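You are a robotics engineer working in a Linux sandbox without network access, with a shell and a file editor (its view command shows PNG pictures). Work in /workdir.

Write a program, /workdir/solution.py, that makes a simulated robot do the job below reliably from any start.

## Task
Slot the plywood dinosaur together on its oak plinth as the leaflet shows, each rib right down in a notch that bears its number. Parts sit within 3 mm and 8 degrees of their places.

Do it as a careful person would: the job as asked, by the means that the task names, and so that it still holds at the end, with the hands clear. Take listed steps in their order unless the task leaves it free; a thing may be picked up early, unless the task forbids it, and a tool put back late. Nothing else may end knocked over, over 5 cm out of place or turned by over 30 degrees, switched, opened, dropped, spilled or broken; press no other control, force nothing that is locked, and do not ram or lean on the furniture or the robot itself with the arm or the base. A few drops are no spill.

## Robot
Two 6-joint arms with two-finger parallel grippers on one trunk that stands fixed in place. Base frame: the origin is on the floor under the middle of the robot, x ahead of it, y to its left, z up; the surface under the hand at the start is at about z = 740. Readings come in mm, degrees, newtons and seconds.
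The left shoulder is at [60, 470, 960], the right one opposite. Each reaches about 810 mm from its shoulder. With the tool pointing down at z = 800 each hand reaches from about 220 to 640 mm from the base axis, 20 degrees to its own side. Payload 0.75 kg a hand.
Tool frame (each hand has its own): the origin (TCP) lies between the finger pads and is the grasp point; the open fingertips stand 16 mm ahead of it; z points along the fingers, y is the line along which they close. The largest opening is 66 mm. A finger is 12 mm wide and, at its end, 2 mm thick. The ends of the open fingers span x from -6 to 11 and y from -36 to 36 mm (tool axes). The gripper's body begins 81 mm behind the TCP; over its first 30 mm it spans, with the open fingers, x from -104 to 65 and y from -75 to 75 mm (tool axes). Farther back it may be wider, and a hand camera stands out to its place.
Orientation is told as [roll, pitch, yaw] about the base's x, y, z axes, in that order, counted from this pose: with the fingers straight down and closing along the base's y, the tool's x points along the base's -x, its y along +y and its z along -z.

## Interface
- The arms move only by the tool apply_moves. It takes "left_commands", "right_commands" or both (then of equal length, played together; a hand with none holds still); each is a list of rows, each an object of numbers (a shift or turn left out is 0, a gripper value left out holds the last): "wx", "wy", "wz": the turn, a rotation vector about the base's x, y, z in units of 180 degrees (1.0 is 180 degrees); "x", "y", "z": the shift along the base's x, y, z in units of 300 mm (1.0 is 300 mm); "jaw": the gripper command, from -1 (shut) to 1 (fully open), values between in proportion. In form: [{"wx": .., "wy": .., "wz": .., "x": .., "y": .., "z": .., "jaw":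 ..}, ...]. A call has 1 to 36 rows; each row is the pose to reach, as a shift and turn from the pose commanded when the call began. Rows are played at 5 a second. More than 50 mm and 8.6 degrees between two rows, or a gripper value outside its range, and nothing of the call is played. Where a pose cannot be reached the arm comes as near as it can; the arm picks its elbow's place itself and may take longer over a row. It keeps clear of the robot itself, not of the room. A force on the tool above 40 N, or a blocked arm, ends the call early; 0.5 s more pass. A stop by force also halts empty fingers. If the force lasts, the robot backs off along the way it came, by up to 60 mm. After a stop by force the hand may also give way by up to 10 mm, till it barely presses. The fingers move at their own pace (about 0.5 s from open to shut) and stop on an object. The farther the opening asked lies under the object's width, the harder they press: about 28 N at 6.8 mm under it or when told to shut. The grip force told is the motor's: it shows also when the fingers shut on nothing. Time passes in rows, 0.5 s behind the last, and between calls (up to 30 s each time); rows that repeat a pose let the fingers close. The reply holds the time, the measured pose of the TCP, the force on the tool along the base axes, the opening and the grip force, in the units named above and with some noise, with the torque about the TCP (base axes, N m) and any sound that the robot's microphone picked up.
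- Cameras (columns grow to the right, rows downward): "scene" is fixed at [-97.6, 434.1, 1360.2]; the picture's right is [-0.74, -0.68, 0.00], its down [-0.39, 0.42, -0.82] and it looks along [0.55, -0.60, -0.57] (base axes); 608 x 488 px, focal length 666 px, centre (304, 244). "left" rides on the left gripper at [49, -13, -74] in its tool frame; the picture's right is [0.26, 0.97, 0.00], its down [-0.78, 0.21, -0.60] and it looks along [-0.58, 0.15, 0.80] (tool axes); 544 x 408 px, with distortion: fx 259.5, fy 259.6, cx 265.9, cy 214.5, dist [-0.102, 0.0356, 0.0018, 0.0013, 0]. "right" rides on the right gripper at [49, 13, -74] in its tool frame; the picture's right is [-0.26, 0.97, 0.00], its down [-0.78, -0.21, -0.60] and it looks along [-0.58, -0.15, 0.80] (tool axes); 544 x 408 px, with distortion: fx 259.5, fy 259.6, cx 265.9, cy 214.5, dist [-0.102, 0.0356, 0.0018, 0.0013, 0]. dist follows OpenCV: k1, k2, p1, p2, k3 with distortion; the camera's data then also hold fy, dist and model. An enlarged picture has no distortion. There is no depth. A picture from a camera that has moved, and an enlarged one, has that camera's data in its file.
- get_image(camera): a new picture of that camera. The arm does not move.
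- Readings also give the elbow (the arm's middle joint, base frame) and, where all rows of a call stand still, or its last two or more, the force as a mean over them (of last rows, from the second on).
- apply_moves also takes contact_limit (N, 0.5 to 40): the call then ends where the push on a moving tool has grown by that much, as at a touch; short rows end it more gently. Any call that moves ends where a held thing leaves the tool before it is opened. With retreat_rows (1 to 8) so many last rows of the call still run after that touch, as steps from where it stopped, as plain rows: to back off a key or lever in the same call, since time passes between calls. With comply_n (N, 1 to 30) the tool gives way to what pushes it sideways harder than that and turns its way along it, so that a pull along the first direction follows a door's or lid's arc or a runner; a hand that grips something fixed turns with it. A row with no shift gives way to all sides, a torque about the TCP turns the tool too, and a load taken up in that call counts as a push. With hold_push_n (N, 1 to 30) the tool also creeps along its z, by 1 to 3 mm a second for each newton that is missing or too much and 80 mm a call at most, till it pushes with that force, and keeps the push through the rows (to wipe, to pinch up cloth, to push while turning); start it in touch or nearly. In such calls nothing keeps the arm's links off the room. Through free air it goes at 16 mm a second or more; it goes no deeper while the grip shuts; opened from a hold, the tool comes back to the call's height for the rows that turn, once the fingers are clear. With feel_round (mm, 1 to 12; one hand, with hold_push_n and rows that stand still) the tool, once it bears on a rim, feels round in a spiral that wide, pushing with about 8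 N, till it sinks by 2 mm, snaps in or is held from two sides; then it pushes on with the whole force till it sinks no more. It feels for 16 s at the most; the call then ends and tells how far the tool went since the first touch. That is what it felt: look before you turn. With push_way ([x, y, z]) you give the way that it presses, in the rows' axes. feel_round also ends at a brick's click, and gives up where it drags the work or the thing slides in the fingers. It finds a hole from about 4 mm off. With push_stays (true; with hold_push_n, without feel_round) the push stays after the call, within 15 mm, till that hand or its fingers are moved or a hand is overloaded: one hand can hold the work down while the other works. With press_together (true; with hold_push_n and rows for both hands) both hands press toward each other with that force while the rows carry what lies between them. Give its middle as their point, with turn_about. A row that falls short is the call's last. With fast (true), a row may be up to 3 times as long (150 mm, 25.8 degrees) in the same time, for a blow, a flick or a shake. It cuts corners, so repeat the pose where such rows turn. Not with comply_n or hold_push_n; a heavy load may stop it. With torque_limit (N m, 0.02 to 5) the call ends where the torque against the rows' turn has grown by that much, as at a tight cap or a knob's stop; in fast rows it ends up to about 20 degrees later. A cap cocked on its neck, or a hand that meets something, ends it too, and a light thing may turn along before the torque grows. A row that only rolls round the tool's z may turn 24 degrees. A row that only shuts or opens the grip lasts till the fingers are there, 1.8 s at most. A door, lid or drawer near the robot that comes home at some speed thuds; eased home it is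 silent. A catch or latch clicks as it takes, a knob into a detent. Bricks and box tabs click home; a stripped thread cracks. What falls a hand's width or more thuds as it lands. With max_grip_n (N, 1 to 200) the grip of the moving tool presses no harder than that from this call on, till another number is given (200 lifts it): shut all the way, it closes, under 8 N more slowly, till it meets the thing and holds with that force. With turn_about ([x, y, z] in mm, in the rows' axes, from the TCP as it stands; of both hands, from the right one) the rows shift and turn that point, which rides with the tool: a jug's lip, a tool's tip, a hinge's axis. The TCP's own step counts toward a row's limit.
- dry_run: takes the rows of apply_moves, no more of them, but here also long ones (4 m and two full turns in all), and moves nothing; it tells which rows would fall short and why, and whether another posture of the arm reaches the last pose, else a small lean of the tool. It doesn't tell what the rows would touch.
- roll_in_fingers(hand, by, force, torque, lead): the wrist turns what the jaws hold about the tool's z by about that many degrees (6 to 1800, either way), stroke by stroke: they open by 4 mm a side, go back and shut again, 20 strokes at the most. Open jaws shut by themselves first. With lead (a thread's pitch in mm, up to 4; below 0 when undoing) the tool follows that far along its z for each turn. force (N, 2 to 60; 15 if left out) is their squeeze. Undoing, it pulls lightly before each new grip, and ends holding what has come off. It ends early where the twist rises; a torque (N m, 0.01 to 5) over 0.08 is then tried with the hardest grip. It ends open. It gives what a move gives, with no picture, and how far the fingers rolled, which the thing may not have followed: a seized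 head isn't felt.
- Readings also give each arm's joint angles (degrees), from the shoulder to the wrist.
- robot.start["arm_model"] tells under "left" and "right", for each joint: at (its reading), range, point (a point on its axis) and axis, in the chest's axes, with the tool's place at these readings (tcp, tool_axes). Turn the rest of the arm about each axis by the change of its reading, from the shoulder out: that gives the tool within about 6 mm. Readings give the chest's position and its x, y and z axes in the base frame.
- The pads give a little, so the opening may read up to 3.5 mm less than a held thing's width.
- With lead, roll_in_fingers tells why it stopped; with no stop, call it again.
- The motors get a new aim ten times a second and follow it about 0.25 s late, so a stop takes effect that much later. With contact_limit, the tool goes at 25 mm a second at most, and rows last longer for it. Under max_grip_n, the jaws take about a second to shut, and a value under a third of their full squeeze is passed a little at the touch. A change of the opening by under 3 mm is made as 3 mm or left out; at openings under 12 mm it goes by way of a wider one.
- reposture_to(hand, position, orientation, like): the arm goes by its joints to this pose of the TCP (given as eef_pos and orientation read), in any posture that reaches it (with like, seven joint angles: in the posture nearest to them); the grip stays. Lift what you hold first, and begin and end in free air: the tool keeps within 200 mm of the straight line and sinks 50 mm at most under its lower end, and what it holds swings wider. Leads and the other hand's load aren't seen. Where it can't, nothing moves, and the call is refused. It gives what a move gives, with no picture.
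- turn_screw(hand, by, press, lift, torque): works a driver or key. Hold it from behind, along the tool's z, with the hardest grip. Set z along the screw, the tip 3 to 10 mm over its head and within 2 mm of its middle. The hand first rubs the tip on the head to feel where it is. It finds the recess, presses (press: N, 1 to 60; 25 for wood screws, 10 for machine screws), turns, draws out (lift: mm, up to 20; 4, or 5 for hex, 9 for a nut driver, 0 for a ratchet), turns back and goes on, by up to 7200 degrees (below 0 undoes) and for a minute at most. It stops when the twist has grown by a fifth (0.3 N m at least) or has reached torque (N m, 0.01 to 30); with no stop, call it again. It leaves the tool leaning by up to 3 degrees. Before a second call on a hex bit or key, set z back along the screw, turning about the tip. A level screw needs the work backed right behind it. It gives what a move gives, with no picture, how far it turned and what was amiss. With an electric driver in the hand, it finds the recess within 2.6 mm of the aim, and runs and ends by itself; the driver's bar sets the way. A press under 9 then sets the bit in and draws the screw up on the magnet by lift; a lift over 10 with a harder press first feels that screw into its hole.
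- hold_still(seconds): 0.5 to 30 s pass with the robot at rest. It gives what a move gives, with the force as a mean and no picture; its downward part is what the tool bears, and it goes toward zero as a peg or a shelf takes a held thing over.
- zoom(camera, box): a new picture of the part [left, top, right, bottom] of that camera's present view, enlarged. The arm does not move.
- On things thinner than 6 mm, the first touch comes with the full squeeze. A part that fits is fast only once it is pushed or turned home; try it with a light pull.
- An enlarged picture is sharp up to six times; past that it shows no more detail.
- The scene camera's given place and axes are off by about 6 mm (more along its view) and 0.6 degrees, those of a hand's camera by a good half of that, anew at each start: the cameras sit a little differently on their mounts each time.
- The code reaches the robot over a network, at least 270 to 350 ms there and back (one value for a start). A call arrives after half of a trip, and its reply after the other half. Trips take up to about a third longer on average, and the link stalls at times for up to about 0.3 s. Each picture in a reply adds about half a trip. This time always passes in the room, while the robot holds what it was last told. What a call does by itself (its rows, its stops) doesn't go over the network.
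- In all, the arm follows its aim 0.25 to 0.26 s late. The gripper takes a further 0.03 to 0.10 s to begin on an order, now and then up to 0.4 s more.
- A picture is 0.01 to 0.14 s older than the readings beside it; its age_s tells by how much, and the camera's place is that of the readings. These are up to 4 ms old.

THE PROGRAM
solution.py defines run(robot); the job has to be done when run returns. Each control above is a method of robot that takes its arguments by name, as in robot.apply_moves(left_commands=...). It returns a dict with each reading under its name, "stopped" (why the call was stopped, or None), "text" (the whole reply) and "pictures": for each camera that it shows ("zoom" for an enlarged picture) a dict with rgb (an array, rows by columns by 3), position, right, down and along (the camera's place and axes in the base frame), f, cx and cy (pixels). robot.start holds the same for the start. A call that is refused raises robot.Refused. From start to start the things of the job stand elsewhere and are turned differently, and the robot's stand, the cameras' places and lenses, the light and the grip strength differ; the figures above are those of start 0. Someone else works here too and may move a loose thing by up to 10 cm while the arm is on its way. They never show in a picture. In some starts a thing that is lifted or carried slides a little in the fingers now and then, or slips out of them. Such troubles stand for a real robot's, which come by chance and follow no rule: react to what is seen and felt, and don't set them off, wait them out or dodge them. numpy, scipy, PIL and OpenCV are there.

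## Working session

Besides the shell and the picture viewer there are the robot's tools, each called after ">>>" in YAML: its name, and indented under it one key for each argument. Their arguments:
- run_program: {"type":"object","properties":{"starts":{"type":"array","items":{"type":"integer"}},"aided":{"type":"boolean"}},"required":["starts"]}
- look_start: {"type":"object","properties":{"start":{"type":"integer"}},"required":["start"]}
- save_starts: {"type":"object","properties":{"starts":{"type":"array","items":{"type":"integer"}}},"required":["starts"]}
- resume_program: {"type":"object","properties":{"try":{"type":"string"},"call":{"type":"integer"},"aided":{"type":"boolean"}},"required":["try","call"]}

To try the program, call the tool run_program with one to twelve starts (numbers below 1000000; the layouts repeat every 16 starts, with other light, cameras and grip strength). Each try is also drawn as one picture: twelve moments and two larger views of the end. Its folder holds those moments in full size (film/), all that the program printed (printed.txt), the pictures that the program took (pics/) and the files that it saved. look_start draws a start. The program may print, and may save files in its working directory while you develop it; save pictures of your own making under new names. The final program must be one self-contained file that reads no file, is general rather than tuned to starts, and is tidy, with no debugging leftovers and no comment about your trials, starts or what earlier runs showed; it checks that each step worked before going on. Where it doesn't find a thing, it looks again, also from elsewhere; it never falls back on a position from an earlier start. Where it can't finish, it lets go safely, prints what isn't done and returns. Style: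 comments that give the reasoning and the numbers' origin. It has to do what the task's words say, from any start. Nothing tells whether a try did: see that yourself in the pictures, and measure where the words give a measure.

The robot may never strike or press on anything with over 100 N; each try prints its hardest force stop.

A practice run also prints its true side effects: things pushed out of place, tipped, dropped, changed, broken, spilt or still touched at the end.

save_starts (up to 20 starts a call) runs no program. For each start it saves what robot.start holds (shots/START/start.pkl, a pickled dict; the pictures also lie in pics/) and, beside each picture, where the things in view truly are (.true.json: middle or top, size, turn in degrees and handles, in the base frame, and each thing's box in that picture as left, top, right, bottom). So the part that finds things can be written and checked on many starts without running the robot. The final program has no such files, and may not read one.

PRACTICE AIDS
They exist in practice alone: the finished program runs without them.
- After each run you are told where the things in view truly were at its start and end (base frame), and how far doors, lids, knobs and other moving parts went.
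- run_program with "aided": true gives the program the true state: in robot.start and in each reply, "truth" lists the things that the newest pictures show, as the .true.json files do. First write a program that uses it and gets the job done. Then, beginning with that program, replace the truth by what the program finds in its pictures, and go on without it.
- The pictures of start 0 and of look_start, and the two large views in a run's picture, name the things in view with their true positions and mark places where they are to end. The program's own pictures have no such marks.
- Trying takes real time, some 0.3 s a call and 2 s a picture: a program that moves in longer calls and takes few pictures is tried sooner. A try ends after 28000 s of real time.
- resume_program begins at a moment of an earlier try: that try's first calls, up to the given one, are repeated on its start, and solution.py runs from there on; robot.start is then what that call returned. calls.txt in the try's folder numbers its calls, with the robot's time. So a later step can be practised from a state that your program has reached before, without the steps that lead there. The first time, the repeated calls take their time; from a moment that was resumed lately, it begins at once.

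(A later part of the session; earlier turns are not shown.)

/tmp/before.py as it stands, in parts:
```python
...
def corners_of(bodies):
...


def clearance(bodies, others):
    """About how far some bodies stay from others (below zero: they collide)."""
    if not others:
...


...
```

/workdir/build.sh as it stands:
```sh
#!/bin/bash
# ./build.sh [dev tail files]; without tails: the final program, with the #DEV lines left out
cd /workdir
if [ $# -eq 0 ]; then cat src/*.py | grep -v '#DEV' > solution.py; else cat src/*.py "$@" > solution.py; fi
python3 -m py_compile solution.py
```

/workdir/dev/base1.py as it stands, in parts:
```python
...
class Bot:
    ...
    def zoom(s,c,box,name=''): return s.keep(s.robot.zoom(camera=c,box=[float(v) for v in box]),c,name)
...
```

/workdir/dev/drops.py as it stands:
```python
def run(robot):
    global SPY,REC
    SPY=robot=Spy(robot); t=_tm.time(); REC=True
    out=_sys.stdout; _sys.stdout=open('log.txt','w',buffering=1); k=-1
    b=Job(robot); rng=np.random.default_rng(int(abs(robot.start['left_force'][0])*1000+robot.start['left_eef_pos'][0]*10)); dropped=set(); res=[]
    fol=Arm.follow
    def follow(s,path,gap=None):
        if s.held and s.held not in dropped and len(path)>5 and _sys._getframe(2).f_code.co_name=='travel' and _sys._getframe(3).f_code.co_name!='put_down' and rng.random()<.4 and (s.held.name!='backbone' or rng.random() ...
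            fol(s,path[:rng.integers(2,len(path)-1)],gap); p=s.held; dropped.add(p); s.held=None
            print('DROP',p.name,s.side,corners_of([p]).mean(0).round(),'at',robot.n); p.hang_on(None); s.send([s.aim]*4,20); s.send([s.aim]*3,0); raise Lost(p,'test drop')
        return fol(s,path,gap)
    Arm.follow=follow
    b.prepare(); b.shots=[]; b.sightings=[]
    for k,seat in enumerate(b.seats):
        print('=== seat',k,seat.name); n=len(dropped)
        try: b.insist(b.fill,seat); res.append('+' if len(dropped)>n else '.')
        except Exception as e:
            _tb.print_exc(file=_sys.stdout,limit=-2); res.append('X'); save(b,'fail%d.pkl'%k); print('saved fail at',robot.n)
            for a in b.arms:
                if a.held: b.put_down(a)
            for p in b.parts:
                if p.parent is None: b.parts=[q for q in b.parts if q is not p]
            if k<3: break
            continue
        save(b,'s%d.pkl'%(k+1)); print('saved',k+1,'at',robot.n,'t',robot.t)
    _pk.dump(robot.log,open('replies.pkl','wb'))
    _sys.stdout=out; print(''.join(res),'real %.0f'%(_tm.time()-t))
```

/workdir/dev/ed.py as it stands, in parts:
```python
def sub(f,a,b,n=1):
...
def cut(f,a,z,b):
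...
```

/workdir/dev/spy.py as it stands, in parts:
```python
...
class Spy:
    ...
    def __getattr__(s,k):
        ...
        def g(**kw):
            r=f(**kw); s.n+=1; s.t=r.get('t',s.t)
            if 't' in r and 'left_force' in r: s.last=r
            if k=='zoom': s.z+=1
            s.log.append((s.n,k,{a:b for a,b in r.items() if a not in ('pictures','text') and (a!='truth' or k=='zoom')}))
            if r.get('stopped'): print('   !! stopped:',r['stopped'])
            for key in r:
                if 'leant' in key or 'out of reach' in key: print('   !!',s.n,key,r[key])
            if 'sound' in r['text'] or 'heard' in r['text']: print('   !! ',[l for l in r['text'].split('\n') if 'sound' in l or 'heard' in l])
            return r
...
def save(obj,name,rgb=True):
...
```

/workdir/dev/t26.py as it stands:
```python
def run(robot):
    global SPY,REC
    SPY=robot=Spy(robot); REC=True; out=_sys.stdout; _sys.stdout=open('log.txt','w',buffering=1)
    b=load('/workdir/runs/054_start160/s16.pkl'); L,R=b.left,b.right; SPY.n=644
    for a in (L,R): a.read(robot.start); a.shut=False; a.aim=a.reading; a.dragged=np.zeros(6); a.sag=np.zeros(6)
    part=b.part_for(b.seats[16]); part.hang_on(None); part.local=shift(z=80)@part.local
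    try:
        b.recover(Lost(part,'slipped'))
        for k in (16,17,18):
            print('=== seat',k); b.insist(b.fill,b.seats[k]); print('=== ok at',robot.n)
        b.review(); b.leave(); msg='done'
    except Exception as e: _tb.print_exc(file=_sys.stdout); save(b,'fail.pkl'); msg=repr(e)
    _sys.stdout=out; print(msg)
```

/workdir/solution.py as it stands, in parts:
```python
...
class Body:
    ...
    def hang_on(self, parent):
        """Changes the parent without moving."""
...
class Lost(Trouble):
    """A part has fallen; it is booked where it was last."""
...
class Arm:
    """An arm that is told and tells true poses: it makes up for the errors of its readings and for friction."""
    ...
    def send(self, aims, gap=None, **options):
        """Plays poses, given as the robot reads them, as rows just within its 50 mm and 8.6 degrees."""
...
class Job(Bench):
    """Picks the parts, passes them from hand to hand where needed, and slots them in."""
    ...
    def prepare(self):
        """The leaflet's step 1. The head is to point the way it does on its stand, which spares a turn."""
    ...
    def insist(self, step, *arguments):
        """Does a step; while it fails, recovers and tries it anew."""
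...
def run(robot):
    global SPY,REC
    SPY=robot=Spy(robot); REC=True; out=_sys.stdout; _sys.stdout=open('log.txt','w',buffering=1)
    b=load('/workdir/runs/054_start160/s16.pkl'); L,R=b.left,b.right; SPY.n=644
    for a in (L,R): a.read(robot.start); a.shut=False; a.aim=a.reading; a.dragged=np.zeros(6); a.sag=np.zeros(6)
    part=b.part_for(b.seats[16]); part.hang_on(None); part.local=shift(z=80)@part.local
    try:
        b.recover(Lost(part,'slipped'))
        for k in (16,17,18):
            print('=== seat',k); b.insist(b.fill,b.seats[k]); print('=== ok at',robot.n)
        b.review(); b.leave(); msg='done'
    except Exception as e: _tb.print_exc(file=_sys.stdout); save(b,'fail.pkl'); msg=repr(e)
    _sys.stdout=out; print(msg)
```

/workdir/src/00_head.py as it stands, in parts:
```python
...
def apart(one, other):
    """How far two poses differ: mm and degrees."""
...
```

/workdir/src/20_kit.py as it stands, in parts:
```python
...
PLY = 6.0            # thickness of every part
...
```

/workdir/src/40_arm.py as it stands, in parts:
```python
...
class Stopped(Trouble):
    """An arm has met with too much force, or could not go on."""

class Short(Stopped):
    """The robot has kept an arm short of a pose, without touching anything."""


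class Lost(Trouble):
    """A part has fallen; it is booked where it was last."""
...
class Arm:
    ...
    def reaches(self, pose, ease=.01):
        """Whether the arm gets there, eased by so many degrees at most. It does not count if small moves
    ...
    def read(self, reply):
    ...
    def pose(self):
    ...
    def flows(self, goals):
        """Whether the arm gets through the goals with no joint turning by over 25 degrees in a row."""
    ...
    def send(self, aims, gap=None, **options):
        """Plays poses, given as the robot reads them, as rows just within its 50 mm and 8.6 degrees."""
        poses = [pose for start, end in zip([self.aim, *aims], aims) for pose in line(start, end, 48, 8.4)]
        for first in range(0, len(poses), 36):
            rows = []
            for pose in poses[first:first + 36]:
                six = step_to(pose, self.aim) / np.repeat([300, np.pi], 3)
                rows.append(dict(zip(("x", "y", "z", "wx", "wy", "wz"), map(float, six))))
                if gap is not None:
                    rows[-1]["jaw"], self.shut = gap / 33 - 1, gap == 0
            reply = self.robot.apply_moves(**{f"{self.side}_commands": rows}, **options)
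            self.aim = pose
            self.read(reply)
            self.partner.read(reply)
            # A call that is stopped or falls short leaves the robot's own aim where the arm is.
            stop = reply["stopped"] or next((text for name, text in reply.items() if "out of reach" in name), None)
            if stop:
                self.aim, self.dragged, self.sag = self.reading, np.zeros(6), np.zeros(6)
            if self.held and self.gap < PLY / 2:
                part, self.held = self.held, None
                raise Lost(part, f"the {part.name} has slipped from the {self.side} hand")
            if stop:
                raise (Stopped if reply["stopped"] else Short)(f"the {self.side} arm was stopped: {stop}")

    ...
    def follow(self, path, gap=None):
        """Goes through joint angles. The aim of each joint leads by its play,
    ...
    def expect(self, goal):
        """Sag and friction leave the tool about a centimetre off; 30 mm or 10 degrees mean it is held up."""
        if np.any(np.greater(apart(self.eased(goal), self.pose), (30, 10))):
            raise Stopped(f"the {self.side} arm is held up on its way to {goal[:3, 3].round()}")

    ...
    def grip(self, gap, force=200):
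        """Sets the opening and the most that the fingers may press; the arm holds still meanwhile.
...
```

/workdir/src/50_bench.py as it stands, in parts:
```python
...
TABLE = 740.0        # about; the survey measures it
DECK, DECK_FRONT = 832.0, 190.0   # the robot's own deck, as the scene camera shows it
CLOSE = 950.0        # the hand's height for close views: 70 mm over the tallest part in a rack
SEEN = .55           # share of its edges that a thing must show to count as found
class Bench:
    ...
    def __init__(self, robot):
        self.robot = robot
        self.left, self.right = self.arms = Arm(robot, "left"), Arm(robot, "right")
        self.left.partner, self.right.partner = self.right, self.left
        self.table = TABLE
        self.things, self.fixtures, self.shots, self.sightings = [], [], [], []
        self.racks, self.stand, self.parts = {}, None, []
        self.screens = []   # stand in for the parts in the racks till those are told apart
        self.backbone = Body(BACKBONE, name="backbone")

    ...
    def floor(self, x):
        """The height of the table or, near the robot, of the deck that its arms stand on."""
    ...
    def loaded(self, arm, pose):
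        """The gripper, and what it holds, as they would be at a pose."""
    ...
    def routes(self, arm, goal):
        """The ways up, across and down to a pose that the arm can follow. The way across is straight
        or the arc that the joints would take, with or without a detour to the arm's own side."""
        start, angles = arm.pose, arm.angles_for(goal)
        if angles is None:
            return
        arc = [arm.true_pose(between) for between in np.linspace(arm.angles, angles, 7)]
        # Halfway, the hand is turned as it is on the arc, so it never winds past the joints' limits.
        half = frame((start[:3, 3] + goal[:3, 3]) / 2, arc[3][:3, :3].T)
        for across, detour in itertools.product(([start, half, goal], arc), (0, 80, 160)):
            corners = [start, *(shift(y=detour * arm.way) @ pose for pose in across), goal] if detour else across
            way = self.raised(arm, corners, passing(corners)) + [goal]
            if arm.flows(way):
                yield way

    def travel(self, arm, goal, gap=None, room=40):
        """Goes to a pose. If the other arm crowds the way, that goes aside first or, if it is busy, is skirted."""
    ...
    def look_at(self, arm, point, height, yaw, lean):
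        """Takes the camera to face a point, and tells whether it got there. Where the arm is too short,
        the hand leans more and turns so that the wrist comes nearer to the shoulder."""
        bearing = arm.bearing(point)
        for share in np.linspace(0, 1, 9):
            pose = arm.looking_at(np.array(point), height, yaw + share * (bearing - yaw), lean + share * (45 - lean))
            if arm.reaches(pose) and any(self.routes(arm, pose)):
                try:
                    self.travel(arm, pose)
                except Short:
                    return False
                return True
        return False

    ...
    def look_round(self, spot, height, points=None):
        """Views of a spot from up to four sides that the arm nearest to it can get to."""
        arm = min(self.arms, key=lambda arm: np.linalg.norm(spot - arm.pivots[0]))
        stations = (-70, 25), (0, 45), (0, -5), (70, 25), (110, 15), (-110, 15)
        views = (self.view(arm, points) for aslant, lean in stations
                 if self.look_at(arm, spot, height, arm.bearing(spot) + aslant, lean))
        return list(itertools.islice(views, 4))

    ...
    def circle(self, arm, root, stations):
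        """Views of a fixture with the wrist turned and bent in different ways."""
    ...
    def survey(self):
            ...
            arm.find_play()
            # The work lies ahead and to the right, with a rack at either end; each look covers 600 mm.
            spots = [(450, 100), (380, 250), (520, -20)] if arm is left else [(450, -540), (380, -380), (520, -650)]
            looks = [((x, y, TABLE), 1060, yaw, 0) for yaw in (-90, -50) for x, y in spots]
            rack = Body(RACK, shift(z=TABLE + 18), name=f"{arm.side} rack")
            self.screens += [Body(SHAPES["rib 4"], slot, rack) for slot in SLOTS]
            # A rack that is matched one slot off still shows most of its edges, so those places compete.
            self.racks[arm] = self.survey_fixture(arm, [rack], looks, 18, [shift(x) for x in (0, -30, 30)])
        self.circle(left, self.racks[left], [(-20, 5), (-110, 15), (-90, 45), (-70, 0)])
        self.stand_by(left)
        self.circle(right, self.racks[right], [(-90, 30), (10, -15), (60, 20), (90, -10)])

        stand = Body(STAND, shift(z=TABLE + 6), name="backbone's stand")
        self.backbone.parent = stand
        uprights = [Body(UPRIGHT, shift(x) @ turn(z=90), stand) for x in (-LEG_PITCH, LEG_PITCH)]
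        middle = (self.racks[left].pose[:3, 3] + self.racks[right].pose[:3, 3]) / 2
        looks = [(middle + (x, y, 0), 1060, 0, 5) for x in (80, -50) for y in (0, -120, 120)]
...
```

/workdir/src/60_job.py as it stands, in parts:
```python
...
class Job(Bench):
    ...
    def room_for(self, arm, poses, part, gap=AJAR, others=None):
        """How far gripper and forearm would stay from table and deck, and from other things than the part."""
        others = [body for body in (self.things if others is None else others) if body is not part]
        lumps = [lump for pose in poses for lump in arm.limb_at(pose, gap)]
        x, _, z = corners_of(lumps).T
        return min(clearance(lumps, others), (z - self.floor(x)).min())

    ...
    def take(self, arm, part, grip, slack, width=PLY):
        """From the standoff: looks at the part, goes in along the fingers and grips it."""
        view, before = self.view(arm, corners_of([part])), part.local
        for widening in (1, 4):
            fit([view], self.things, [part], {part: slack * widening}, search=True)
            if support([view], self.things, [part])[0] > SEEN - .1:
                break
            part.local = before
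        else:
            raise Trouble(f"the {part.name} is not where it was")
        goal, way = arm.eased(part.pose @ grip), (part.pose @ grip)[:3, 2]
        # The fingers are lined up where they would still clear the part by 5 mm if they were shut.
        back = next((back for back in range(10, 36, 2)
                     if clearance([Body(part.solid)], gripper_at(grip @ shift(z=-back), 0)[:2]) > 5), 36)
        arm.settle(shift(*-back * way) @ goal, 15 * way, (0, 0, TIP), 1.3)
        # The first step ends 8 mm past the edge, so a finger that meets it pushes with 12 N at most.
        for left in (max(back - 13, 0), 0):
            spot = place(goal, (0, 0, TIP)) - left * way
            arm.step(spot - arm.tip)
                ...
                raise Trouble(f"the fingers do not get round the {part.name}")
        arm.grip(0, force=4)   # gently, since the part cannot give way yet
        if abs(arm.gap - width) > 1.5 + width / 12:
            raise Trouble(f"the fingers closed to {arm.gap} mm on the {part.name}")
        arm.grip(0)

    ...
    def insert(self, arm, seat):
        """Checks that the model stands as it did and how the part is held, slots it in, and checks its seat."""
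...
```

View /tmp/o.jpg

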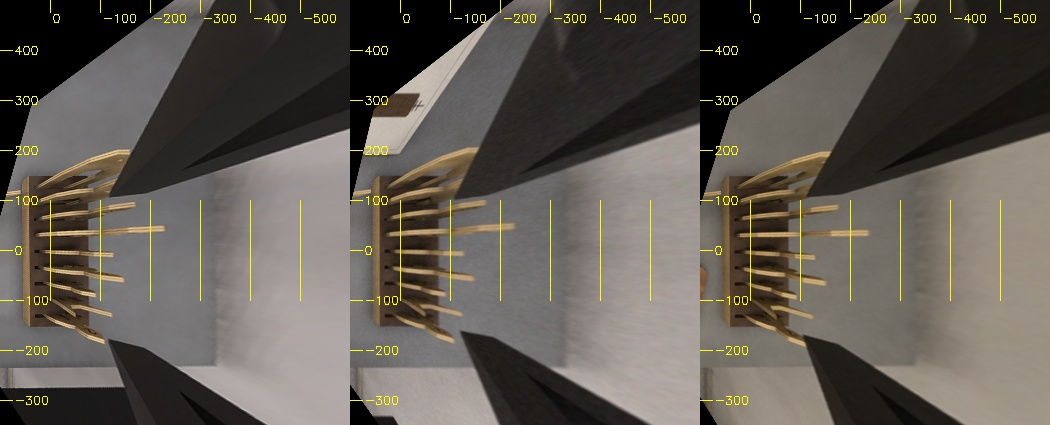

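```bash
cd /workdir; python3 - <<'E'
import sys
sys.path.insert(0,'dev')
from ed import *
sub(A,'''class Short(Stopped):
    """The robot has kept an arm short of a pose, without touching anything."""


''','')
sub(A,'''raise (Stopped if reply["stopped"] else Short)(f"the''','''raise Stopped(f"the''')
sub(B,'''CLOSE = 950.0 ''','''TABLE_END = 330.0    # from the right rack's middle, as the hand's camera shows it; a wall stands behind
CLOSE = 950.0 ''')
sub(B,'''        self.table = TABLE
''','''        self.table, self.wall = TABLE, -np.inf
        self.barred = []    # viewpoints on the way to which an arm was stopped
''')
sub(B,'''        """The ways up, across and down to a pose that the arm can follow. The way across is straight
        or the arc that the joints would take, with or without a detour to the arm's own side."""''',
'''        """The ways up, across and down to a pose that the arm can follow, clear of the wall. The way across
        is straight or the arc that the joints would take, with or without a detour to the arm's own side."""''')
sub(B,'''            if arm.flows(way):
''','''            rightmost = min(corners_of(self.loaded(arm, pose))[:, 1].min() for pose in way[1:])
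            if rightmost > self.wall and arm.flows(way):
''')
cut(B,'''            if arm.reaches(pose) and any(self.routes(arm, pose)):''','''        return False

    def find_mount''','''            fresh = all(apart(pose, other)[0] > 50 for other in self.barred)
            if fresh and arm.reaches(pose) and any(self.routes(arm, pose)):
                try:
                    self.travel(arm, pose)
                    return True
                except Stopped as trouble:
                    print(f"Setback: {trouble}.")
                    self.barred.append(pose)
                    break
''')
sub(B,'''(70, 25), (110, 15), (-110, 15)''','''(70, 25), (-35, 10), (35, 10)''')
sub(B,'''        self.circle(left, self.racks[left], [(-20, 5)''','''        self.wall = self.racks[right].pose[1, 3] - TABLE_END
        self.circle(left, self.racks[left], [(-20, 5)''')
sub(J,'''        """How far gripper and forearm would stay from table and deck, and from other things than the part."""''',
'''        """How far gripper and forearm would stay from table, deck and wall, and from other things than the part."""''')
sub(J,'''        x, _, z = corners_of(lumps).T
        return min(clearance(lumps, others), (z - self.floor(x)).min())''','''        x, y, z = corners_of(lumps).T
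        return min(clearance(lumps, others), (z - self.floor(x)).min(), y.min() - self.wall)''')
sub(J,'''        arm.grip(0, force=4)   # gently, since the part cannot give way yet
''','''        # Gently on the faces, since the part cannot give way yet; across the edges the fingertips drag on the table.
        arm.grip(0, force=4 if width == PLY else 15)
''')
s=open('dev/t26.py').read().replace("SPY.n=644","SPY.n=644; b.barred=[]; b.wall=b.racks[R].pose[1,3]-TABLE_END"); open('dev/t26.py','w').write(s)
E
sed -n '/def look_at/,/def find_mount/p' src/50_bench.py; ./build.sh dev/spy.py dev/t26.py
```

```text
    def look_at(self, arm, point, height, yaw, lean):
        """Takes the camera to face a point, and tells whether it got there. Where the arm is too short,
        the hand leans more and turns so that the wrist comes nearer to the shoulder."""
        bearing = arm.bearing(point)
        for share in np.linspace(0, 1, 9):
            pose = arm.looking_at(np.array(point), height, yaw + share * (bearing - yaw), lean + share * (45 - lean))
            fresh = all(apart(pose, other)[0] > 50 for other in self.barred)
            if fresh and arm.reaches(pose) and any(self.routes(arm, pose)):
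                try:
                    self.travel(arm, pose)
                    return True
                except Stopped as trouble:
                    print(f"Setback: {trouble}.")
                    self.barred.append(pose)
                    break
        return False

    def find_mount(self, arm):
```

>>> resume_program:
  try: "053_start160"
  call: 644

```text
start 160: the program ran to its end; ended at 1669 s after 164 calls; force stops 0; side effects: none; picture: runs/056_start160/film.png
truly, at the start (base frame, mm): oak plinth middle [410.0, -139.0, 751.0], turned 90.0 degrees; leg frame middle [535.0, 155.0, 796.0], turned 0.0 degrees; leg frame middle [535.0, -495.0, 796.0], turned 0.0 degrees; dinosaur backbone middle [515.0, -179.0, 785.0], turned -90.0 degrees; size one rib middle [325.0, 155.0, 778.0], turned 0.0 degrees; size two rib middle [295.0, -495.0, 783.0], turned 0.0 degrees; size three rib middle [415.0, 155.0, 787.0], turned 0.0 degrees; size four rib middle [385.0, -495.0, 792.0], turned 0.0 degrees; size five rib middle [385.0, 155.0, 796.0], turned 0.0 degrees; size six rib middle [505.0, -495.0, 801.0], turned 0.0 degrees; size seven rib middle [475.0, 155.0, 805.0], turned 0.0 degrees; size seven rib middle [445.0, -495.0, 805.0], turned 0.0 degrees; size six rib middle [505.0, 155.0, 801.0], turned 0.0 degrees; size five rib middle [475.0, -495.0, 796.0], turned 0.0 degrees; size four rib middle [445.0, 155.0, 792.0], turned 0.0 degrees; size three rib middle [415.0, -495.0, 787.0], turned 0.0 degrees
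truly, at the end (base frame, mm): oak plinth middle [410.0, -139.0, 751.0], turned 90.0 degrees; leg frame middle [410.0, -73.0, 800.0], turned 90.0 degrees; leg frame middle [410.0, -205.0, 800.0], turned 90.0 degrees; dinosaur backbone middle [411.0, -149.0, 843.0], turned -90.0 degrees; size one rib middle [411.0, 4.0, 840.0], turned 90.0 degrees; size two rib middle [411.0, -260.0, 844.0], turned -90.0 degrees; size three rib middle [411.0, -40.0, 849.0], turned 90.0 degrees; size four rib middle [410.0, -216.0, 856.0], turned -90.0 degrees; size five rib middle [410.0, -84.0, 862.0], turned -90.0 degrees; size six rib middle [411.0, -172.0, 867.0], turned -90.0 degrees; size seven rib middle [410.0, -128.0, 869.0], turned -90.0 degrees; size seven rib middle [410.0, -150.0, 869.0], turned -90.0 degrees; size six rib middle [410.0, -106.0, 867.0], turned -89.0 degrees; size five rib middle [411.0, -194.0, 862.0], turned -90.0 degrees; size four rib middle [410.0, -62.0, 856.0], turned -90.0 degrees; size three rib middle [410.0, -238.0, 849.0], turned -90.0 degrees
done
```

```bash
cd /workdir; cat > dev/drops2.py <<'E'
def run(robot):
    global SPY,REC
    SPY=robot=Spy(robot); t=_tm.time(); REC=True
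    out=_sys.stdout; _sys.stdout=open('log.txt','w',buffering=1)
    b=Job(robot); rng=np.random.default_rng(int(abs(robot.start['left_force'][0])*1000+robot.start['left_eef_pos'][0]*10)); res=[]
    plan=set(rng.choice(19,4,replace=False)); armed=[False]
    fol=Arm.follow
    def follow(s,path,gap=None):
        if armed[0] and s.held and len(path)>5 and _sys._getframe(2).f_code.co_name=='travel':
            armed[0]=False; fol(s,path[:min(rng.integers(3,8),len(path)-2)],gap); p=s.held; s.held=None
            print('DROP',p.name,s.side,corners_of([p]).mean(0).round(),'at',robot.n); p.hang_on(None); s.send([s.aim]*4,20); s.send([s.aim]*3,0); raise Lost(p,'test drop')
        return fol(s,path,gap)
    Arm.follow=follow
    ins=Job.recover; count=[0]
    def recover(s,tr):
        count[0]+=1
        if count[0]>5: raise RuntimeError('gave up: %s'%tr)
        save(b,'r%d.pkl'%robot.n); return ins(s,tr)
    Job.recover=recover
    try:
        b.prepare(); b.shots=[]; b.sightings=[]
        for k,seat in enumerate(b.seats):
            print('=== seat',k,seat.name); armed[0]=k in plan; count[0]=0
            b.insist(b.fill,seat); res.append('+' if k in plan else '.')
            save(b,'s%d.pkl'%(k+1)); print('saved',k+1,'at',robot.n,'t',robot.t)
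            if k==max(plan) and k<17: break
    except Exception as e:
        _tb.print_exc(file=_sys.stdout,limit=-2); res.append('X '+repr(e)[:90]); save(b,'fail.pkl'); print('saved fail at',robot.n)
        robot.zoom(camera='scene',box=[0,0,608,488])
    _pk.dump(robot.log,open('replies.pkl','wb'))
    _sys.stdout=out; print(''.join(res),'real %.0f'%(_tm.time()-t))
E
./build.sh; cp solution.py tidy_056.py; awk 'length>120{print FNR": "length}' solution.py; ./build.sh dev/spy.py dev/drops2.py
```

```text
(no output)
```

>>> run_program:
  starts: [172,173,174,175,176,177,178,179,180,181]

```text
start 172: the program ran to its end; ended at 1201 s after 521 calls; force stops 0; side effects: wd rib4 is still touched; picture: runs/057_start172/film.png
truly, at the start (base frame, mm): oak plinth middle [380.0, -114.0, 751.0], turned -70.0 degrees; leg frame middle [535.0, 155.0, 796.0], turned 0.0 degrees; dinosaur backbone middle [515.0, -179.0, 785.0], turned -90.0 degrees; size one rib middle [325.0, 155.0, 778.0], turned 0.0 degrees; size two rib middle [295.0, -495.0, 783.0], turned 0.0 degrees; size three rib middle [415.0, 155.0, 787.0], turned 0.0 degrees; size four rib middle [385.0, -495.0, 792.0], turned 0.0 degrees; size five rib middle [385.0, 155.0, 796.0], turned 0.0 degrees; size six rib middle [505.0, -495.0, 801.0], turned 0.0 degrees; size seven rib middle [475.0, 155.0, 805.0], turned 0.0 degrees; size seven rib middle [445.0, -495.0, 805.0], turned 0.0 degrees; size six rib middle [505.0, 155.0, 801.0], turned 0.0 degrees; size five rib middle [475.0, -495.0, 796.0], turned 0.0 degrees; size four rib middle [445.0, 155.0, 792.0], turned 0.0 degrees; size three rib middle [415.0, -495.0, 787.0], turned 0.0 degrees; size two rib middle [355.0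, 155.0, 783.0], turned 0.0 degrees
truly, at the end (base frame, mm): oak plinth middle [381.0, -113.0, 751.0], turned -69.0 degrees; leg frame middle [358.0, -52.0, 800.0], turned 111.0 degrees; leg frame middle [405.0, -175.0, 800.0], turned 111.0 degrees; dinosaur backbone middle [385.0, -122.0, 843.0], turned -69.0 degrees; size one rib middle [330.0, 21.0, 840.0], turned -69.0 degrees; size two rib middle [295.0, -495.0, 783.0], turned 0.0 degrees; size three rib middle [346.0, -21.0, 849.0], turned -69.0 degrees; size four rib middle [385.0, -495.0, 792.0], turned 0.0 degrees; size five rib middle [362.0, -64.0, 962.0], turned -69.0 degrees; size six rib middle [505.0, -495.0, 801.0], turned 0.0 degrees; size seven rib middle [475.0, 155.0, 805.0], turned 0.0 degrees; size six rib middle [505.0, 155.0, 801.0], turned 0.0 degrees; size four rib middle [354.0, -41.0, 856.0], turned -69.0 degrees; size two rib middle [338.0, 0.0, 844.0], turned 111.0 degrees; size one rib middle [355.0, -495.0, 778.0], turned 0.0 degrees; tail spike piece middle [295.0, 155.0, 777.0], turned 0.0 degrees
+...+..X RuntimeError('gave up: the left arm has no way to [ 296.  107. 1035.]') real 1699

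start 173: the program ran to its end; ended at 1669 s after 707 calls; force stops 0; side effects: none; picture: runs/057_start173/film.png
truly, at the start (base frame, mm): oak plinth middle [428.0, -310.0, 751.0], turned -99.0 degrees; leg frame middle [635.0, 55.0, 796.0], turned 0.0 degrees; leg frame middle [635.0, -595.0, 796.0], turned 0.0 degrees; dinosaur backbone middle [615.0, -279.0, 785.0], turned -90.0 degrees; size one rib middle [425.0, 55.0, 778.0], turned 0.0 degrees; size two rib middle [395.0, -595.0, 783.0], turned 0.0 degrees; size three rib middle [515.0, 55.0, 787.0], turned 0.0 degrees; size four rib middle [485.0, -595.0, 792.0], turned 0.0 degrees; size five rib middle [485.0, 55.0, 796.0], turned 0.0 degrees; size six rib middle [605.0, -595.0, 801.0], turned 0.0 degrees; size seven rib middle [575.0, 55.0, 805.0], turned 0.0 degrees; size seven rib middle [545.0, -595.0, 805.0], turned 0.0 degrees; size six rib middle [605.0, 55.0, 801.0], turned 0.0 degrees; size five rib middle [575.0, -595.0, 796.0], turned 0.0 degrees; size four rib middle [545.0, 55.0, 792.0], turned 0.0 degrees; size three rib middle [515.0, -595.0, 787.0], turned 0.0 degrees
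truly, at the end (base frame, mm): oak plinth middle [428.0, -310.0, 751.0], turned -99.0 degrees; leg frame middle [438.0, -244.0, 800.0], turned 81.0 degrees; leg frame middle [417.0, -375.0, 800.0], turned 81.0 degrees; dinosaur backbone middle [426.0, -319.0, 843.0], turned -99.0 degrees; size one rib middle [450.0, -168.0, 840.0], turned -99.0 degrees; size two rib middle [408.0, -429.0, 844.0], turned 82.0 degrees; size three rib middle [443.0, -212.0, 849.0], turned -98.0 degrees; size four rib middle [485.0, -595.0, 792.0], turned 0.0 degrees; size five rib middle [436.0, -255.0, 862.0], turned -99.0 degrees; size six rib middle [433.0, -277.0, 867.0], turned 82.0 degrees; size seven rib middle [575.0, 55.0, 805.0], turned 0.0 degrees; size seven rib middle [429.0, -299.0, 869.0], turned 81.0 degrees; size six rib middle [605.0, 55.0, 801.0], turned 0.0 degrees; size five rib middle [575.0, -596.0, 796.0], turned 0.0 degrees; size four rib middle [440.0, -233.0, 856.0], turned -99.0 degrees; size three rib middle [536.0, -594.0, 761.0], turned 74.0 degrees
..+........+X RuntimeError('gave up: there is no way to take the rib 3 to its seat') real 2209

start 174: the program ran to its end; ended at 2381 s after 1102 calls; force stops 0; side effects: none; picture: runs/057_start174/film.png
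truly, at the start (base frame, mm): oak plinth middle [380.0, -139.0, 751.0], turned -77.0 degrees; leg frame middle [535.0, 155.0, 796.0], turned 0.0 degrees; leg frame middle [535.0, -495.0, 796.0], turned 0.0 degrees; dinosaur backbone middle [515.0, -179.0, 785.0], turned -90.0 degrees; size one rib middle [325.0, 155.0, 778.0], turned 0.0 degrees; size two rib middle [295.0, -495.0, 783.0], turned 0.0 degrees; size three rib middle [415.0, 155.0, 787.0], turned 0.0 degrees; size four rib middle [385.0, -495.0, 792.0], turned 0.0 degrees; size five rib middle [385.0, 155.0, 796.0], turned 0.0 degrees; size six rib middle [505.0, -495.0, 801.0], turned 0.0 degrees; size seven rib middle [475.0, 155.0, 805.0], turned 0.0 degrees; size seven rib middle [445.0, -495.0, 805.0], turned 0.0 degrees; size six rib middle [505.0, 155.0, 801.0], turned 0.0 degrees; size five rib middle [475.0, -495.0, 796.0], turned 0.0 degrees; size four rib middle [445.0, 155.0, 792.0], turned 0.0 degrees; size three rib middle [415.0, -495.0, 787.0], turned 0.0 degrees
truly, at the end (base frame, mm): oak plinth middle [380.0, -139.0, 751.0], turned -77.0 degrees; leg frame middle [365.0, -75.0, 800.0], turned 103.0 degrees; leg frame middle [395.0, -204.0, 800.0], turned -77.0 degrees; dinosaur backbone middle [382.0, -149.0, 843.0], turned -77.0 degrees; size one rib middle [347.0, 0.0, 840.0], turned -77.0 degrees; size two rib middle [408.0, -257.0, 844.0], turned 103.0 degrees; size three rib middle [357.0, -43.0, 849.0], turned 103.0 degrees; size four rib middle [398.0, -214.0, 856.0], turned 103.0 degrees; size five rib middle [367.0, -86.0, 862.0], turned -77.0 degrees; size six rib middle [388.0, -172.0, 867.0], turned 103.0 degrees; size seven rib middle [377.0, -129.0, 869.0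], turned -77.0 degrees; size seven rib middle [383.0, -150.0, 869.0], turned -77.0 degrees; size six rib middle [372.0, -107.0, 867.0], turned -77.0 degrees; size five rib middle [393.0, -193.0, 862.0], turned 103.0 degrees; size four rib middle [362.0, -64.0, 856.0], turned -77.0 degrees; size three rib middle [403.0, -235.0, 849.0], turned 103.0 degrees
.+..............+++ real 3098

start 175: the program ran to its end; ended at 1180 s after 470 calls; force stops 0; side effects: none; picture: runs/057_start175/film.png
truly, at the start (base frame, mm): oak plinth middle [366.0, -133.0, 751.0], turned -78.0 degrees; leg frame middle [585.0, 105.0, 796.0], turned 0.0 degrees; leg frame middle [585.0, -545.0, 796.0], turned 0.0 degrees; dinosaur backbone middle [565.0, -229.0, 785.0], turned -90.0 degrees; size one rib middle [375.0, 105.0, 778.0], turned 0.0 degrees; size two rib middle [345.0, -545.0, 783.0], turned 0.0 degrees; size three rib middle [465.0, 105.0, 787.0], turned 0.0 degrees; size four rib middle [435.0, -545.0, 792.0], turned 0.0 degrees; size five rib middle [435.0, 105.0, 796.0], turned 0.0 degrees; size six rib middle [555.0, -545.0, 801.0], turned 0.0 degrees; size seven rib middle [525.0, 105.0, 805.0], turned 0.0 degrees; size seven rib middle [495.0, -545.0, 805.0], turned 0.0 degrees; size six rib middle [555.0, 105.0, 801.0], turned 0.0 degrees; size five rib middle [525.0, -545.0, 796.0], turned 0.0 degrees; size four rib middle [495.0, 105.0, 792.0], turned 0.0 degrees; size three rib middle [465.0, -545.0, 787.0], turned 0.0 degrees
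truly, at the end (base frame, mm): oak plinth middle [366.0, -133.0, 751.0], turned -78.0 degrees; leg frame middle [353.0, -68.0, 800.0], turned 101.0 degrees; leg frame middle [379.0, -197.0, 800.0], turned -79.0 degrees; dinosaur backbone middle [368.0, -142.0, 843.0], turned -78.0 degrees; size one rib middle [337.0, 7.0, 840.0], turned -78.0 degrees; size three rib middle [346.0, -36.0, 849.0], turned 102.0 degrees; size four rib middle [435.0, -545.0, 792.0], turned 0.0 degrees; size five rib middle [392.0, -17.0, 765.0], turned 56.0 degrees; size six rib middle [555.0, -545.0, 801.0], turned 0.0 degrees; size seven rib middle [525.0, 105.0, 805.0], turned 0.0 degrees; size seven rib middle [495.0, -545.0, 805.0], turned 0.0 degrees; size six rib middle [555.0, 105.0, 801.0], turned 0.0 degrees; size five rib middle [525.0, -545.0, 796.0], turned 0.0 degrees; size four rib middle [350.0, -57.0, 856.0], turned -79.0 degrees; size three rib middle [465.0, -545.0, 787.0], turned 0.0 degrees; size two rib middle [341.0, -14.0, 844.0], turned -79.0 degrees
..+....X RuntimeError('gave up: there is no way to take the rib 5 to its seat') real 1670

start 176: the program ran to its end; ended at 2114 s after 966 calls; force stops 0; side effects: none; picture: runs/057_start176/film.png
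truly, at the start (base frame, mm): oak plinth middle [410.0, -139.0, 751.0], turned 90.0 degrees; leg frame middle [535.0, 155.0, 796.0], turned 0.0 degrees; leg frame middle [535.0, -495.0, 796.0], turned 0.0 degrees; dinosaur backbone middle [515.0, -179.0, 785.0], turned -90.0 degrees; size one rib middle [325.0, 155.0, 778.0], turned 0.0 degrees; size two rib middle [295.0, -495.0, 783.0], turned 0.0 degrees; size three rib middle [415.0, 155.0, 787.0], turned 0.0 degrees; size four rib middle [385.0, -495.0, 792.0], turned 0.0 degrees; size five rib middle [385.0, 155.0, 796.0], turned 0.0 degrees; size six rib middle [505.0, -495.0, 801.0], turned 0.0 degrees; size seven rib middle [475.0, 155.0, 805.0], turned 0.0 degrees; size seven rib middle [445.0, -495.0, 805.0], turned 0.0 degrees; size six rib middle [505.0, 155.0, 801.0], turned 0.0 degrees; size five rib middle [475.0, -495.0, 796.0], turned 0.0 degrees; size four rib middle [445.0, 155.0, 792.0], turned 0.0 degrees; size three rib middle [415.0, -495.0, 787.0], turned 0.0 degrees
truly, at the end (base frame, mm): oak plinth middle [410.0, -139.0, 751.0], turned 90.0 degrees; leg frame middle [410.0, -73.0, 800.0], turned 90.0 degrees; leg frame middle [410.0, -205.0, 800.0], turned -90.0 degrees; dinosaur backbone middle [410.0, -149.0, 843.0], turned -90.0 degrees; size one rib middle [411.0, 4.0, 840.0], turned -90.0 degrees; size two rib middle [410.0, -261.0, 844.0], turned 90.0 degrees; size three rib middle [411.0, -40.0, 849.0], turned -90.0 degrees; size four rib middle [410.0, -216.0, 856.0], turned 90.0 degrees; size five rib middle [410.0, -84.0, 862.0], turned -90.0 degrees; size six rib middle [410.0, -173.0, 867.0], turned 90.0 degrees; size seven rib middle [410.0, -128.0, 869.0], turned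 -90.0 degrees; size seven rib middle [410.0, -151.0, 869.0], turned 90.0 degrees; size six rib middle [410.0, -106.0, 867.0], turned -90.0 degrees; size five rib middle [410.0, -195.0, 862.0], turned 90.0 degrees; size four rib middle [411.0, -62.0, 856.0], turned -90.0 degrees; size three rib middle [410.0, -239.0, 849.0], turned 90.0 degrees
.+...+..+.........+ real 2759

start 177: the program ran to its end; ended at 1593 s after 714 calls; force stops 0; side effects: wd rib1 is still touched; picture: runs/057_start177/film.png
truly, at the start (base frame, mm): oak plinth middle [404.0, -183.0, 751.0], turned -88.0 degrees; leg frame middle [535.0, 105.0, 796.0], turned 0.0 degrees; leg frame middle [535.0, -545.0, 796.0], turned 0.0 degrees; dinosaur backbone middle [515.0, -229.0, 785.0], turned -90.0 degrees; size one rib middle [325.0, 105.0, 778.0], turned 0.0 degrees; size two rib middle [295.0, -545.0, 783.0], turned 0.0 degrees; size three rib middle [415.0, 105.0, 787.0], turned 0.0 degrees; size four rib middle [385.0, -545.0, 792.0], turned 0.0 degrees; size five rib middle [385.0, 105.0, 796.0], turned 0.0 degrees; size six rib middle [505.0, -545.0, 801.0], turned 0.0 degrees; size seven rib middle [475.0, 105.0, 805.0], turned 0.0 degrees; size seven rib middle [445.0, -545.0, 805.0], turned 0.0 degrees; size six rib middle [505.0, 105.0, 801.0], turned 0.0 degrees; size five rib middle [475.0, -545.0, 796.0], turned 0.0 degrees; size four rib middle [445.0, 105.0, 792.0], turned 0.0 degrees; size three rib middle [415.0, -545.0, 787.0], turned 0.0 degrees
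truly, at the end (base frame, mm): oak plinth middle [404.0, -183.0, 751.0], turned -88.0 degrees; leg frame middle [401.0, -118.0, 800.0], turned 92.0 degrees; leg frame middle [407.0, -250.0, 800.0], turned 92.0 degrees; dinosaur backbone middle [404.0, -193.0, 843.0], turned -88.0 degrees; size one rib middle [398.0, -41.0, 840.0], turned -88.0 degrees; size two rib middle [350.0, -12.0, 999.0], turned 149.0 degrees; size three rib middle [400.0, -85.0, 849.0], turned -88.0 degrees; size four rib middle [385.0, -545.0, 792.0], turned 0.0 degrees; size five rib middle [402.0, -129.0, 862.0], turned -88.0 degrees; size six rib middle [505.0, -545.0, 801.0], turned 0.0 degrees; size seven rib middle [404.0, -173.0, 869.0], turned -88.0 degrees; size seven rib middle [445.0, -545.0, 805.0], turned 0.0 degrees; size six rib middle [403.0, -151.0, 867.0], turned -88.0 degrees; size five rib middle [475.0, -545.0, 796.0], turned 0.0 degrees; size four rib middle [401.0, -107.0, 856.0], turned -87.0 degrees; size three rib middle [415.0, -545.0, 787.0], turned 0.0 degrees
...++...+..X RuntimeError('gave up: the right arm cannot reach [ 355.  -25. 1009.]') real 2158

start 178: the program ran to its end; ended at 1505 s after 687 calls; force stops 0; side effects: wd rib3 is still touched; wd rib11 is still touched; picture: runs/057_start178/film.png
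truly, at the start (base frame, mm): oak plinth middle [381.0, -328.0, 751.0], turned 108.0 degrees; leg frame middle [585.0, 5.0, 796.0], turned 0.0 degrees; leg frame middle [585.0, -645.0, 796.0], turned 0.0 degrees; dinosaur backbone middle [565.0, -329.0, 785.0], turned -90.0 degrees; size one rib middle [375.0, 5.0, 778.0], turned 0.0 degrees; size two rib middle [345.0, -645.0, 783.0], turned 0.0 degrees; size three rib middle [465.0, 5.0, 787.0], turned 0.0 degrees; size four rib middle [435.0, -645.0, 792.0], turned 0.0 degrees; size five rib middle [435.0, 5.0, 796.0], turned 0.0 degrees; size six rib middle [555.0, -645.0, 801.0], turned 0.0 degrees; size seven rib middle [525.0, 5.0, 805.0], turned 0.0 degrees; size seven rib middle [495.0, -645.0, 805.0], turned 0.0 degrees; size six rib middle [555.0, 5.0, 801.0], turned 0.0 degrees; size five rib middle [525.0, -645.0, 796.0], turned 0.0 degrees; size four rib middle [495.0, 5.0, 792.0], turned 0.0 degrees; size three rib middle [465.0, -645.0, 787.0], turned 0.0 degrees
truly, at the end (base frame, mm): oak plinth middle [381.0, -328.0, 751.0], turned 108.0 degrees; leg frame middle [361.0, -265.0, 800.0], turned 108.0 degrees; leg frame middle [401.0, -391.0, 800.0], turned -72.0 degrees; dinosaur backbone middle [384.0, -337.0, 843.0], turned -72.0 degrees; size one rib middle [338.0, -191.0, 840.0], turned -72.0 degrees; size two rib middle [418.0, -443.0, 844.0], turned 108.0 degrees; size three rib middle [351.0, -233.0, 849.0], turned -72.0 degrees; size four rib middle [419.0, -319.0, 991.0], turned 0.0 degrees; size five rib middle [365.0, -275.0, 862.0], turned -72.0 degrees; size six rib middle [555.0, -645.0, 801.0], turned 0.0 degrees; size seven rib middle [525.0, 5.0, 805.0], turned 0.0 degrees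; size seven rib middle [378.0, -317.0, 869.0], turned 108.0 degrees; size six rib middle [371.0, -296.0, 867.0], turned -72.0 degrees; size five rib middle [525.0, -645.0, 796.0], turned 0.0 degrees; size four rib middle [358.0, -254.0, 856.0], turned -72.0 degrees; size three rib middle [426.0, -319.0, 998.0], turned 0.0 degrees
.+....+.....X RuntimeError('gave up: the rib 3 does not lie in the fingers as it should') real 2109

start 179: the program ran to its end; ended at 1108 s after 476 calls; force stops 0; side effects: none; picture: runs/057_start179/film.png
truly, at the start (base frame, mm): oak plinth middle [353.0, -146.0, 751.0], turned 71.0 degrees; leg frame middle [535.0, 155.0, 796.0], turned 0.0 degrees; dinosaur backbone middle [515.0, -179.0, 785.0], turned -90.0 degrees; size one rib middle [325.0, 155.0, 778.0], turned 0.0 degrees; size two rib middle [295.0, -495.0, 783.0], turned 0.0 degrees; size three rib middle [415.0, 155.0, 787.0], turned 0.0 degrees; size four rib middle [385.0, -495.0, 792.0], turned 0.0 degrees; size five rib middle [385.0, 155.0, 796.0], turned 0.0 degrees; size six rib middle [505.0, -495.0, 801.0], turned 0.0 degrees; size seven rib middle [475.0, 155.0, 805.0], turned 0.0 degrees; size seven rib middle [445.0, -495.0, 805.0], turned 0.0 degrees; size six rib middle [505.0, 155.0, 801.0], turned 0.0 degrees; size five rib middle [475.0, -495.0, 796.0], turned 0.0 degrees; size four rib middle [445.0, 155.0, 792.0], turned 0.0 degrees; size three rib middle [415.0, -495.0, 787.0], turned 0.0 degrees; size two rib middle [355.0, 155.0, 783.0], turned 0.0 degrees
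truly, at the end (base frame, mm): oak plinth middle [353.0, -146.0, 751.0], turned 71.0 degrees; leg frame middle [374.0, -84.0, 800.0], turned 71.0 degrees; leg frame middle [332.0, -209.0, 800.0], turned -109.0 degrees; dinosaur backbone middle [350.0, -155.0, 843.0], turned -109.0 degrees; size one rib middle [399.0, -11.0, 840.0], turned 71.0 degrees; size two rib middle [295.0, -495.0, 783.0], turned 0.0 degrees; size three rib middle [385.0, -52.0, 849.0], turned -109.0 degrees; size four rib middle [385.0, -495.0, 792.0], turned 0.0 degrees; size five rib middle [371.0, -94.0, 862.0], turned -109.0 degrees; size six rib middle [505.0, -495.0, 801.0], turned 0.0 degrees; size seven rib middle [612.0, 85.0, 757.0], turned 100.0 degrees; size seven rib middle [445.0, -495.0, 805.0], turned 0.0 degrees; size six rib middle [364.0, -115.0, 867.0], turned -109.0 degrees; size five rib middle [475.0, -495.0, 796.0], turned 0.0 degrees; size four rib middle [378.0, -73.0, 856.0], turned 71.0 degrees; size three rib middle [415.0, -495.0, 787.0], turned 0.0 degrees
.....++..X RuntimeError('gave up: the rib 7 is not where it was') real 1593

start 180: the program ran to its end; ended at 2836 s after 992 calls; force stops 0; side effects: none; picture: runs/057_start180/film.png
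truly, at the start (base frame, mm): oak plinth middle [398.0, -185.0, 751.0], turned 80.0 degrees; leg frame middle [535.0, 55.0, 796.0], turned 0.0 degrees; leg frame middle [535.0, -595.0, 796.0], turned 0.0 degrees; dinosaur backbone middle [515.0, -279.0, 785.0], turned -90.0 degrees; size one rib middle [325.0, 55.0, 778.0], turned 0.0 degrees; size two rib middle [295.0, -595.0, 783.0], turned 0.0 degrees; size three rib middle [415.0, 55.0, 787.0], turned 0.0 degrees; size four rib middle [385.0, -595.0, 792.0], turned 0.0 degrees; size five rib middle [385.0, 55.0, 796.0], turned 0.0 degrees; size six rib middle [505.0, -595.0, 801.0], turned 0.0 degrees; size seven rib middle [475.0, 55.0, 805.0], turned 0.0 degrees; size seven rib middle [445.0, -595.0, 805.0], turned 0.0 degrees; size six rib middle [505.0, 55.0, 801.0], turned 0.0 degrees; size five rib middle [475.0, -595.0, 796.0], turned 0.0 degrees; size four rib middle [445.0, 55.0, 792.0], turned 0.0 degrees; size three rib middle [415.0, -595.0, 787.0], turned 0.0 degrees
truly, at the end (base frame, mm): oak plinth middle [398.0, -185.0, 751.0], turned 80.0 degrees; leg frame middle [410.0, -120.0, 800.0], turned 80.0 degrees; leg frame middle [387.0, -250.0, 800.0], turned 80.0 degrees; dinosaur backbone middle [397.0, -194.0, 843.0], turned -100.0 degrees; size one rib middle [423.0, -44.0, 840.0], turned -101.0 degrees; size two rib middle [295.0, -595.0, 783.0], turned 0.0 degrees; size three rib middle [416.0, -87.0, 849.0], turned 80.0 degrees; size four rib middle [385.0, -595.0, 792.0], turned 0.0 degrees; size five rib middle [489.0, 208.0, 743.0], turned 89.0 degrees; size six rib middle [505.0, -595.0, 801.0], turned 0.0 degrees; size seven rib middle [475.0, 55.0, 805.0], turned 0.0 degrees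; size seven rib middle [445.0, -595.0, 805.0], turned 0.0 degrees; size six rib middle [505.0, 55.0, 801.0], turned 0.0 degrees; size five rib middle [475.0, -595.0, 796.0], turned 0.0 degrees; size four rib middle [412.0, -109.0, 856.0], turned -101.0 degrees; size three rib middle [415.0, -595.0, 787.0], turned 0.0 degrees
....++.X RuntimeError('gave up: the rib 5 is not to be found') real 3191

start 181: the program ran to its end; ended at 2352 s after 974 calls; force stops 0; side effects: none; picture: runs/057_start181/film.png
truly, at the start (base frame, mm): oak plinth middle [378.0, -140.0, 751.0], turned -109.0 degrees; leg frame middle [535.0, 205.0, 796.0], turned 0.0 degrees; leg frame middle [535.0, -445.0, 796.0], turned 0.0 degrees; dinosaur backbone middle [515.0, -129.0, 785.0], turned -90.0 degrees; size one rib middle [325.0, 205.0, 778.0], turned 0.0 degrees; size two rib middle [295.0, -445.0, 783.0], turned 0.0 degrees; size three rib middle [415.0, 205.0, 787.0], turned 0.0 degrees; size four rib middle [385.0, -445.0, 792.0], turned 0.0 degrees; size five rib middle [385.0, 205.0, 796.0], turned 0.0 degrees; size six rib middle [505.0, -445.0, 801.0], turned 0.0 degrees; size seven rib middle [475.0, 205.0, 805.0], turned 0.0 degrees; size seven rib middle [445.0, -445.0, 805.0], turned 0.0 degrees; size six rib middle [505.0, 205.0, 801.0], turned 0.0 degrees; size five rib middle [475.0, -445.0, 796.0], turned 0.0 degrees; size four rib middle [445.0, 205.0, 792.0], turned 0.0 degrees; size three rib middle [415.0, -445.0, 787.0], turned 0.0 degrees
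truly, at the end (base frame, mm): oak plinth middle [378.0, -140.0, 751.0], turned -109.0 degrees; leg frame middle [399.0, -77.0, 800.0], turned 71.0 degrees; leg frame middle [356.0, -202.0, 800.0], turned -109.0 degrees; dinosaur backbone middle [375.0, -149.0, 843.0], turned -109.0 degrees; size one rib middle [424.0, -5.0, 840.0], turned -109.0 degrees; size two rib middle [338.0, -255.0, 844.0], turned 71.0 degrees; size three rib middle [409.0, -46.0, 849.0], turned 71.0 degrees; size four rib middle [353.0, -213.0, 856.0], turned 71.0 degrees; size five rib middle [395.0, -88.0, 862.0], turned 71.0 degrees; size six rib middle [367.0, -171.0, 867.0], turned 71.0 degrees; size seven rib middle [484.0, 412.0, 776.0], turned -6.0 degrees; size seven rib middle [381.0, -130.0, 869.0], turned 71.0 degrees; size six rib middle [388.0, -109.0, 867.0], turned -109.0 degrees; size five rib middle [360.0, -192.0, 862.0], turned 71.0 degrees; size four rib middle [402.0, -67.0, 856.0], turned 71.0 degrees; size three rib middle [345.0, -234.0, 849.0], turned 71.0 degrees
.........+......X RuntimeError('gave up: the rib 7 is not to be found') real 3001
```

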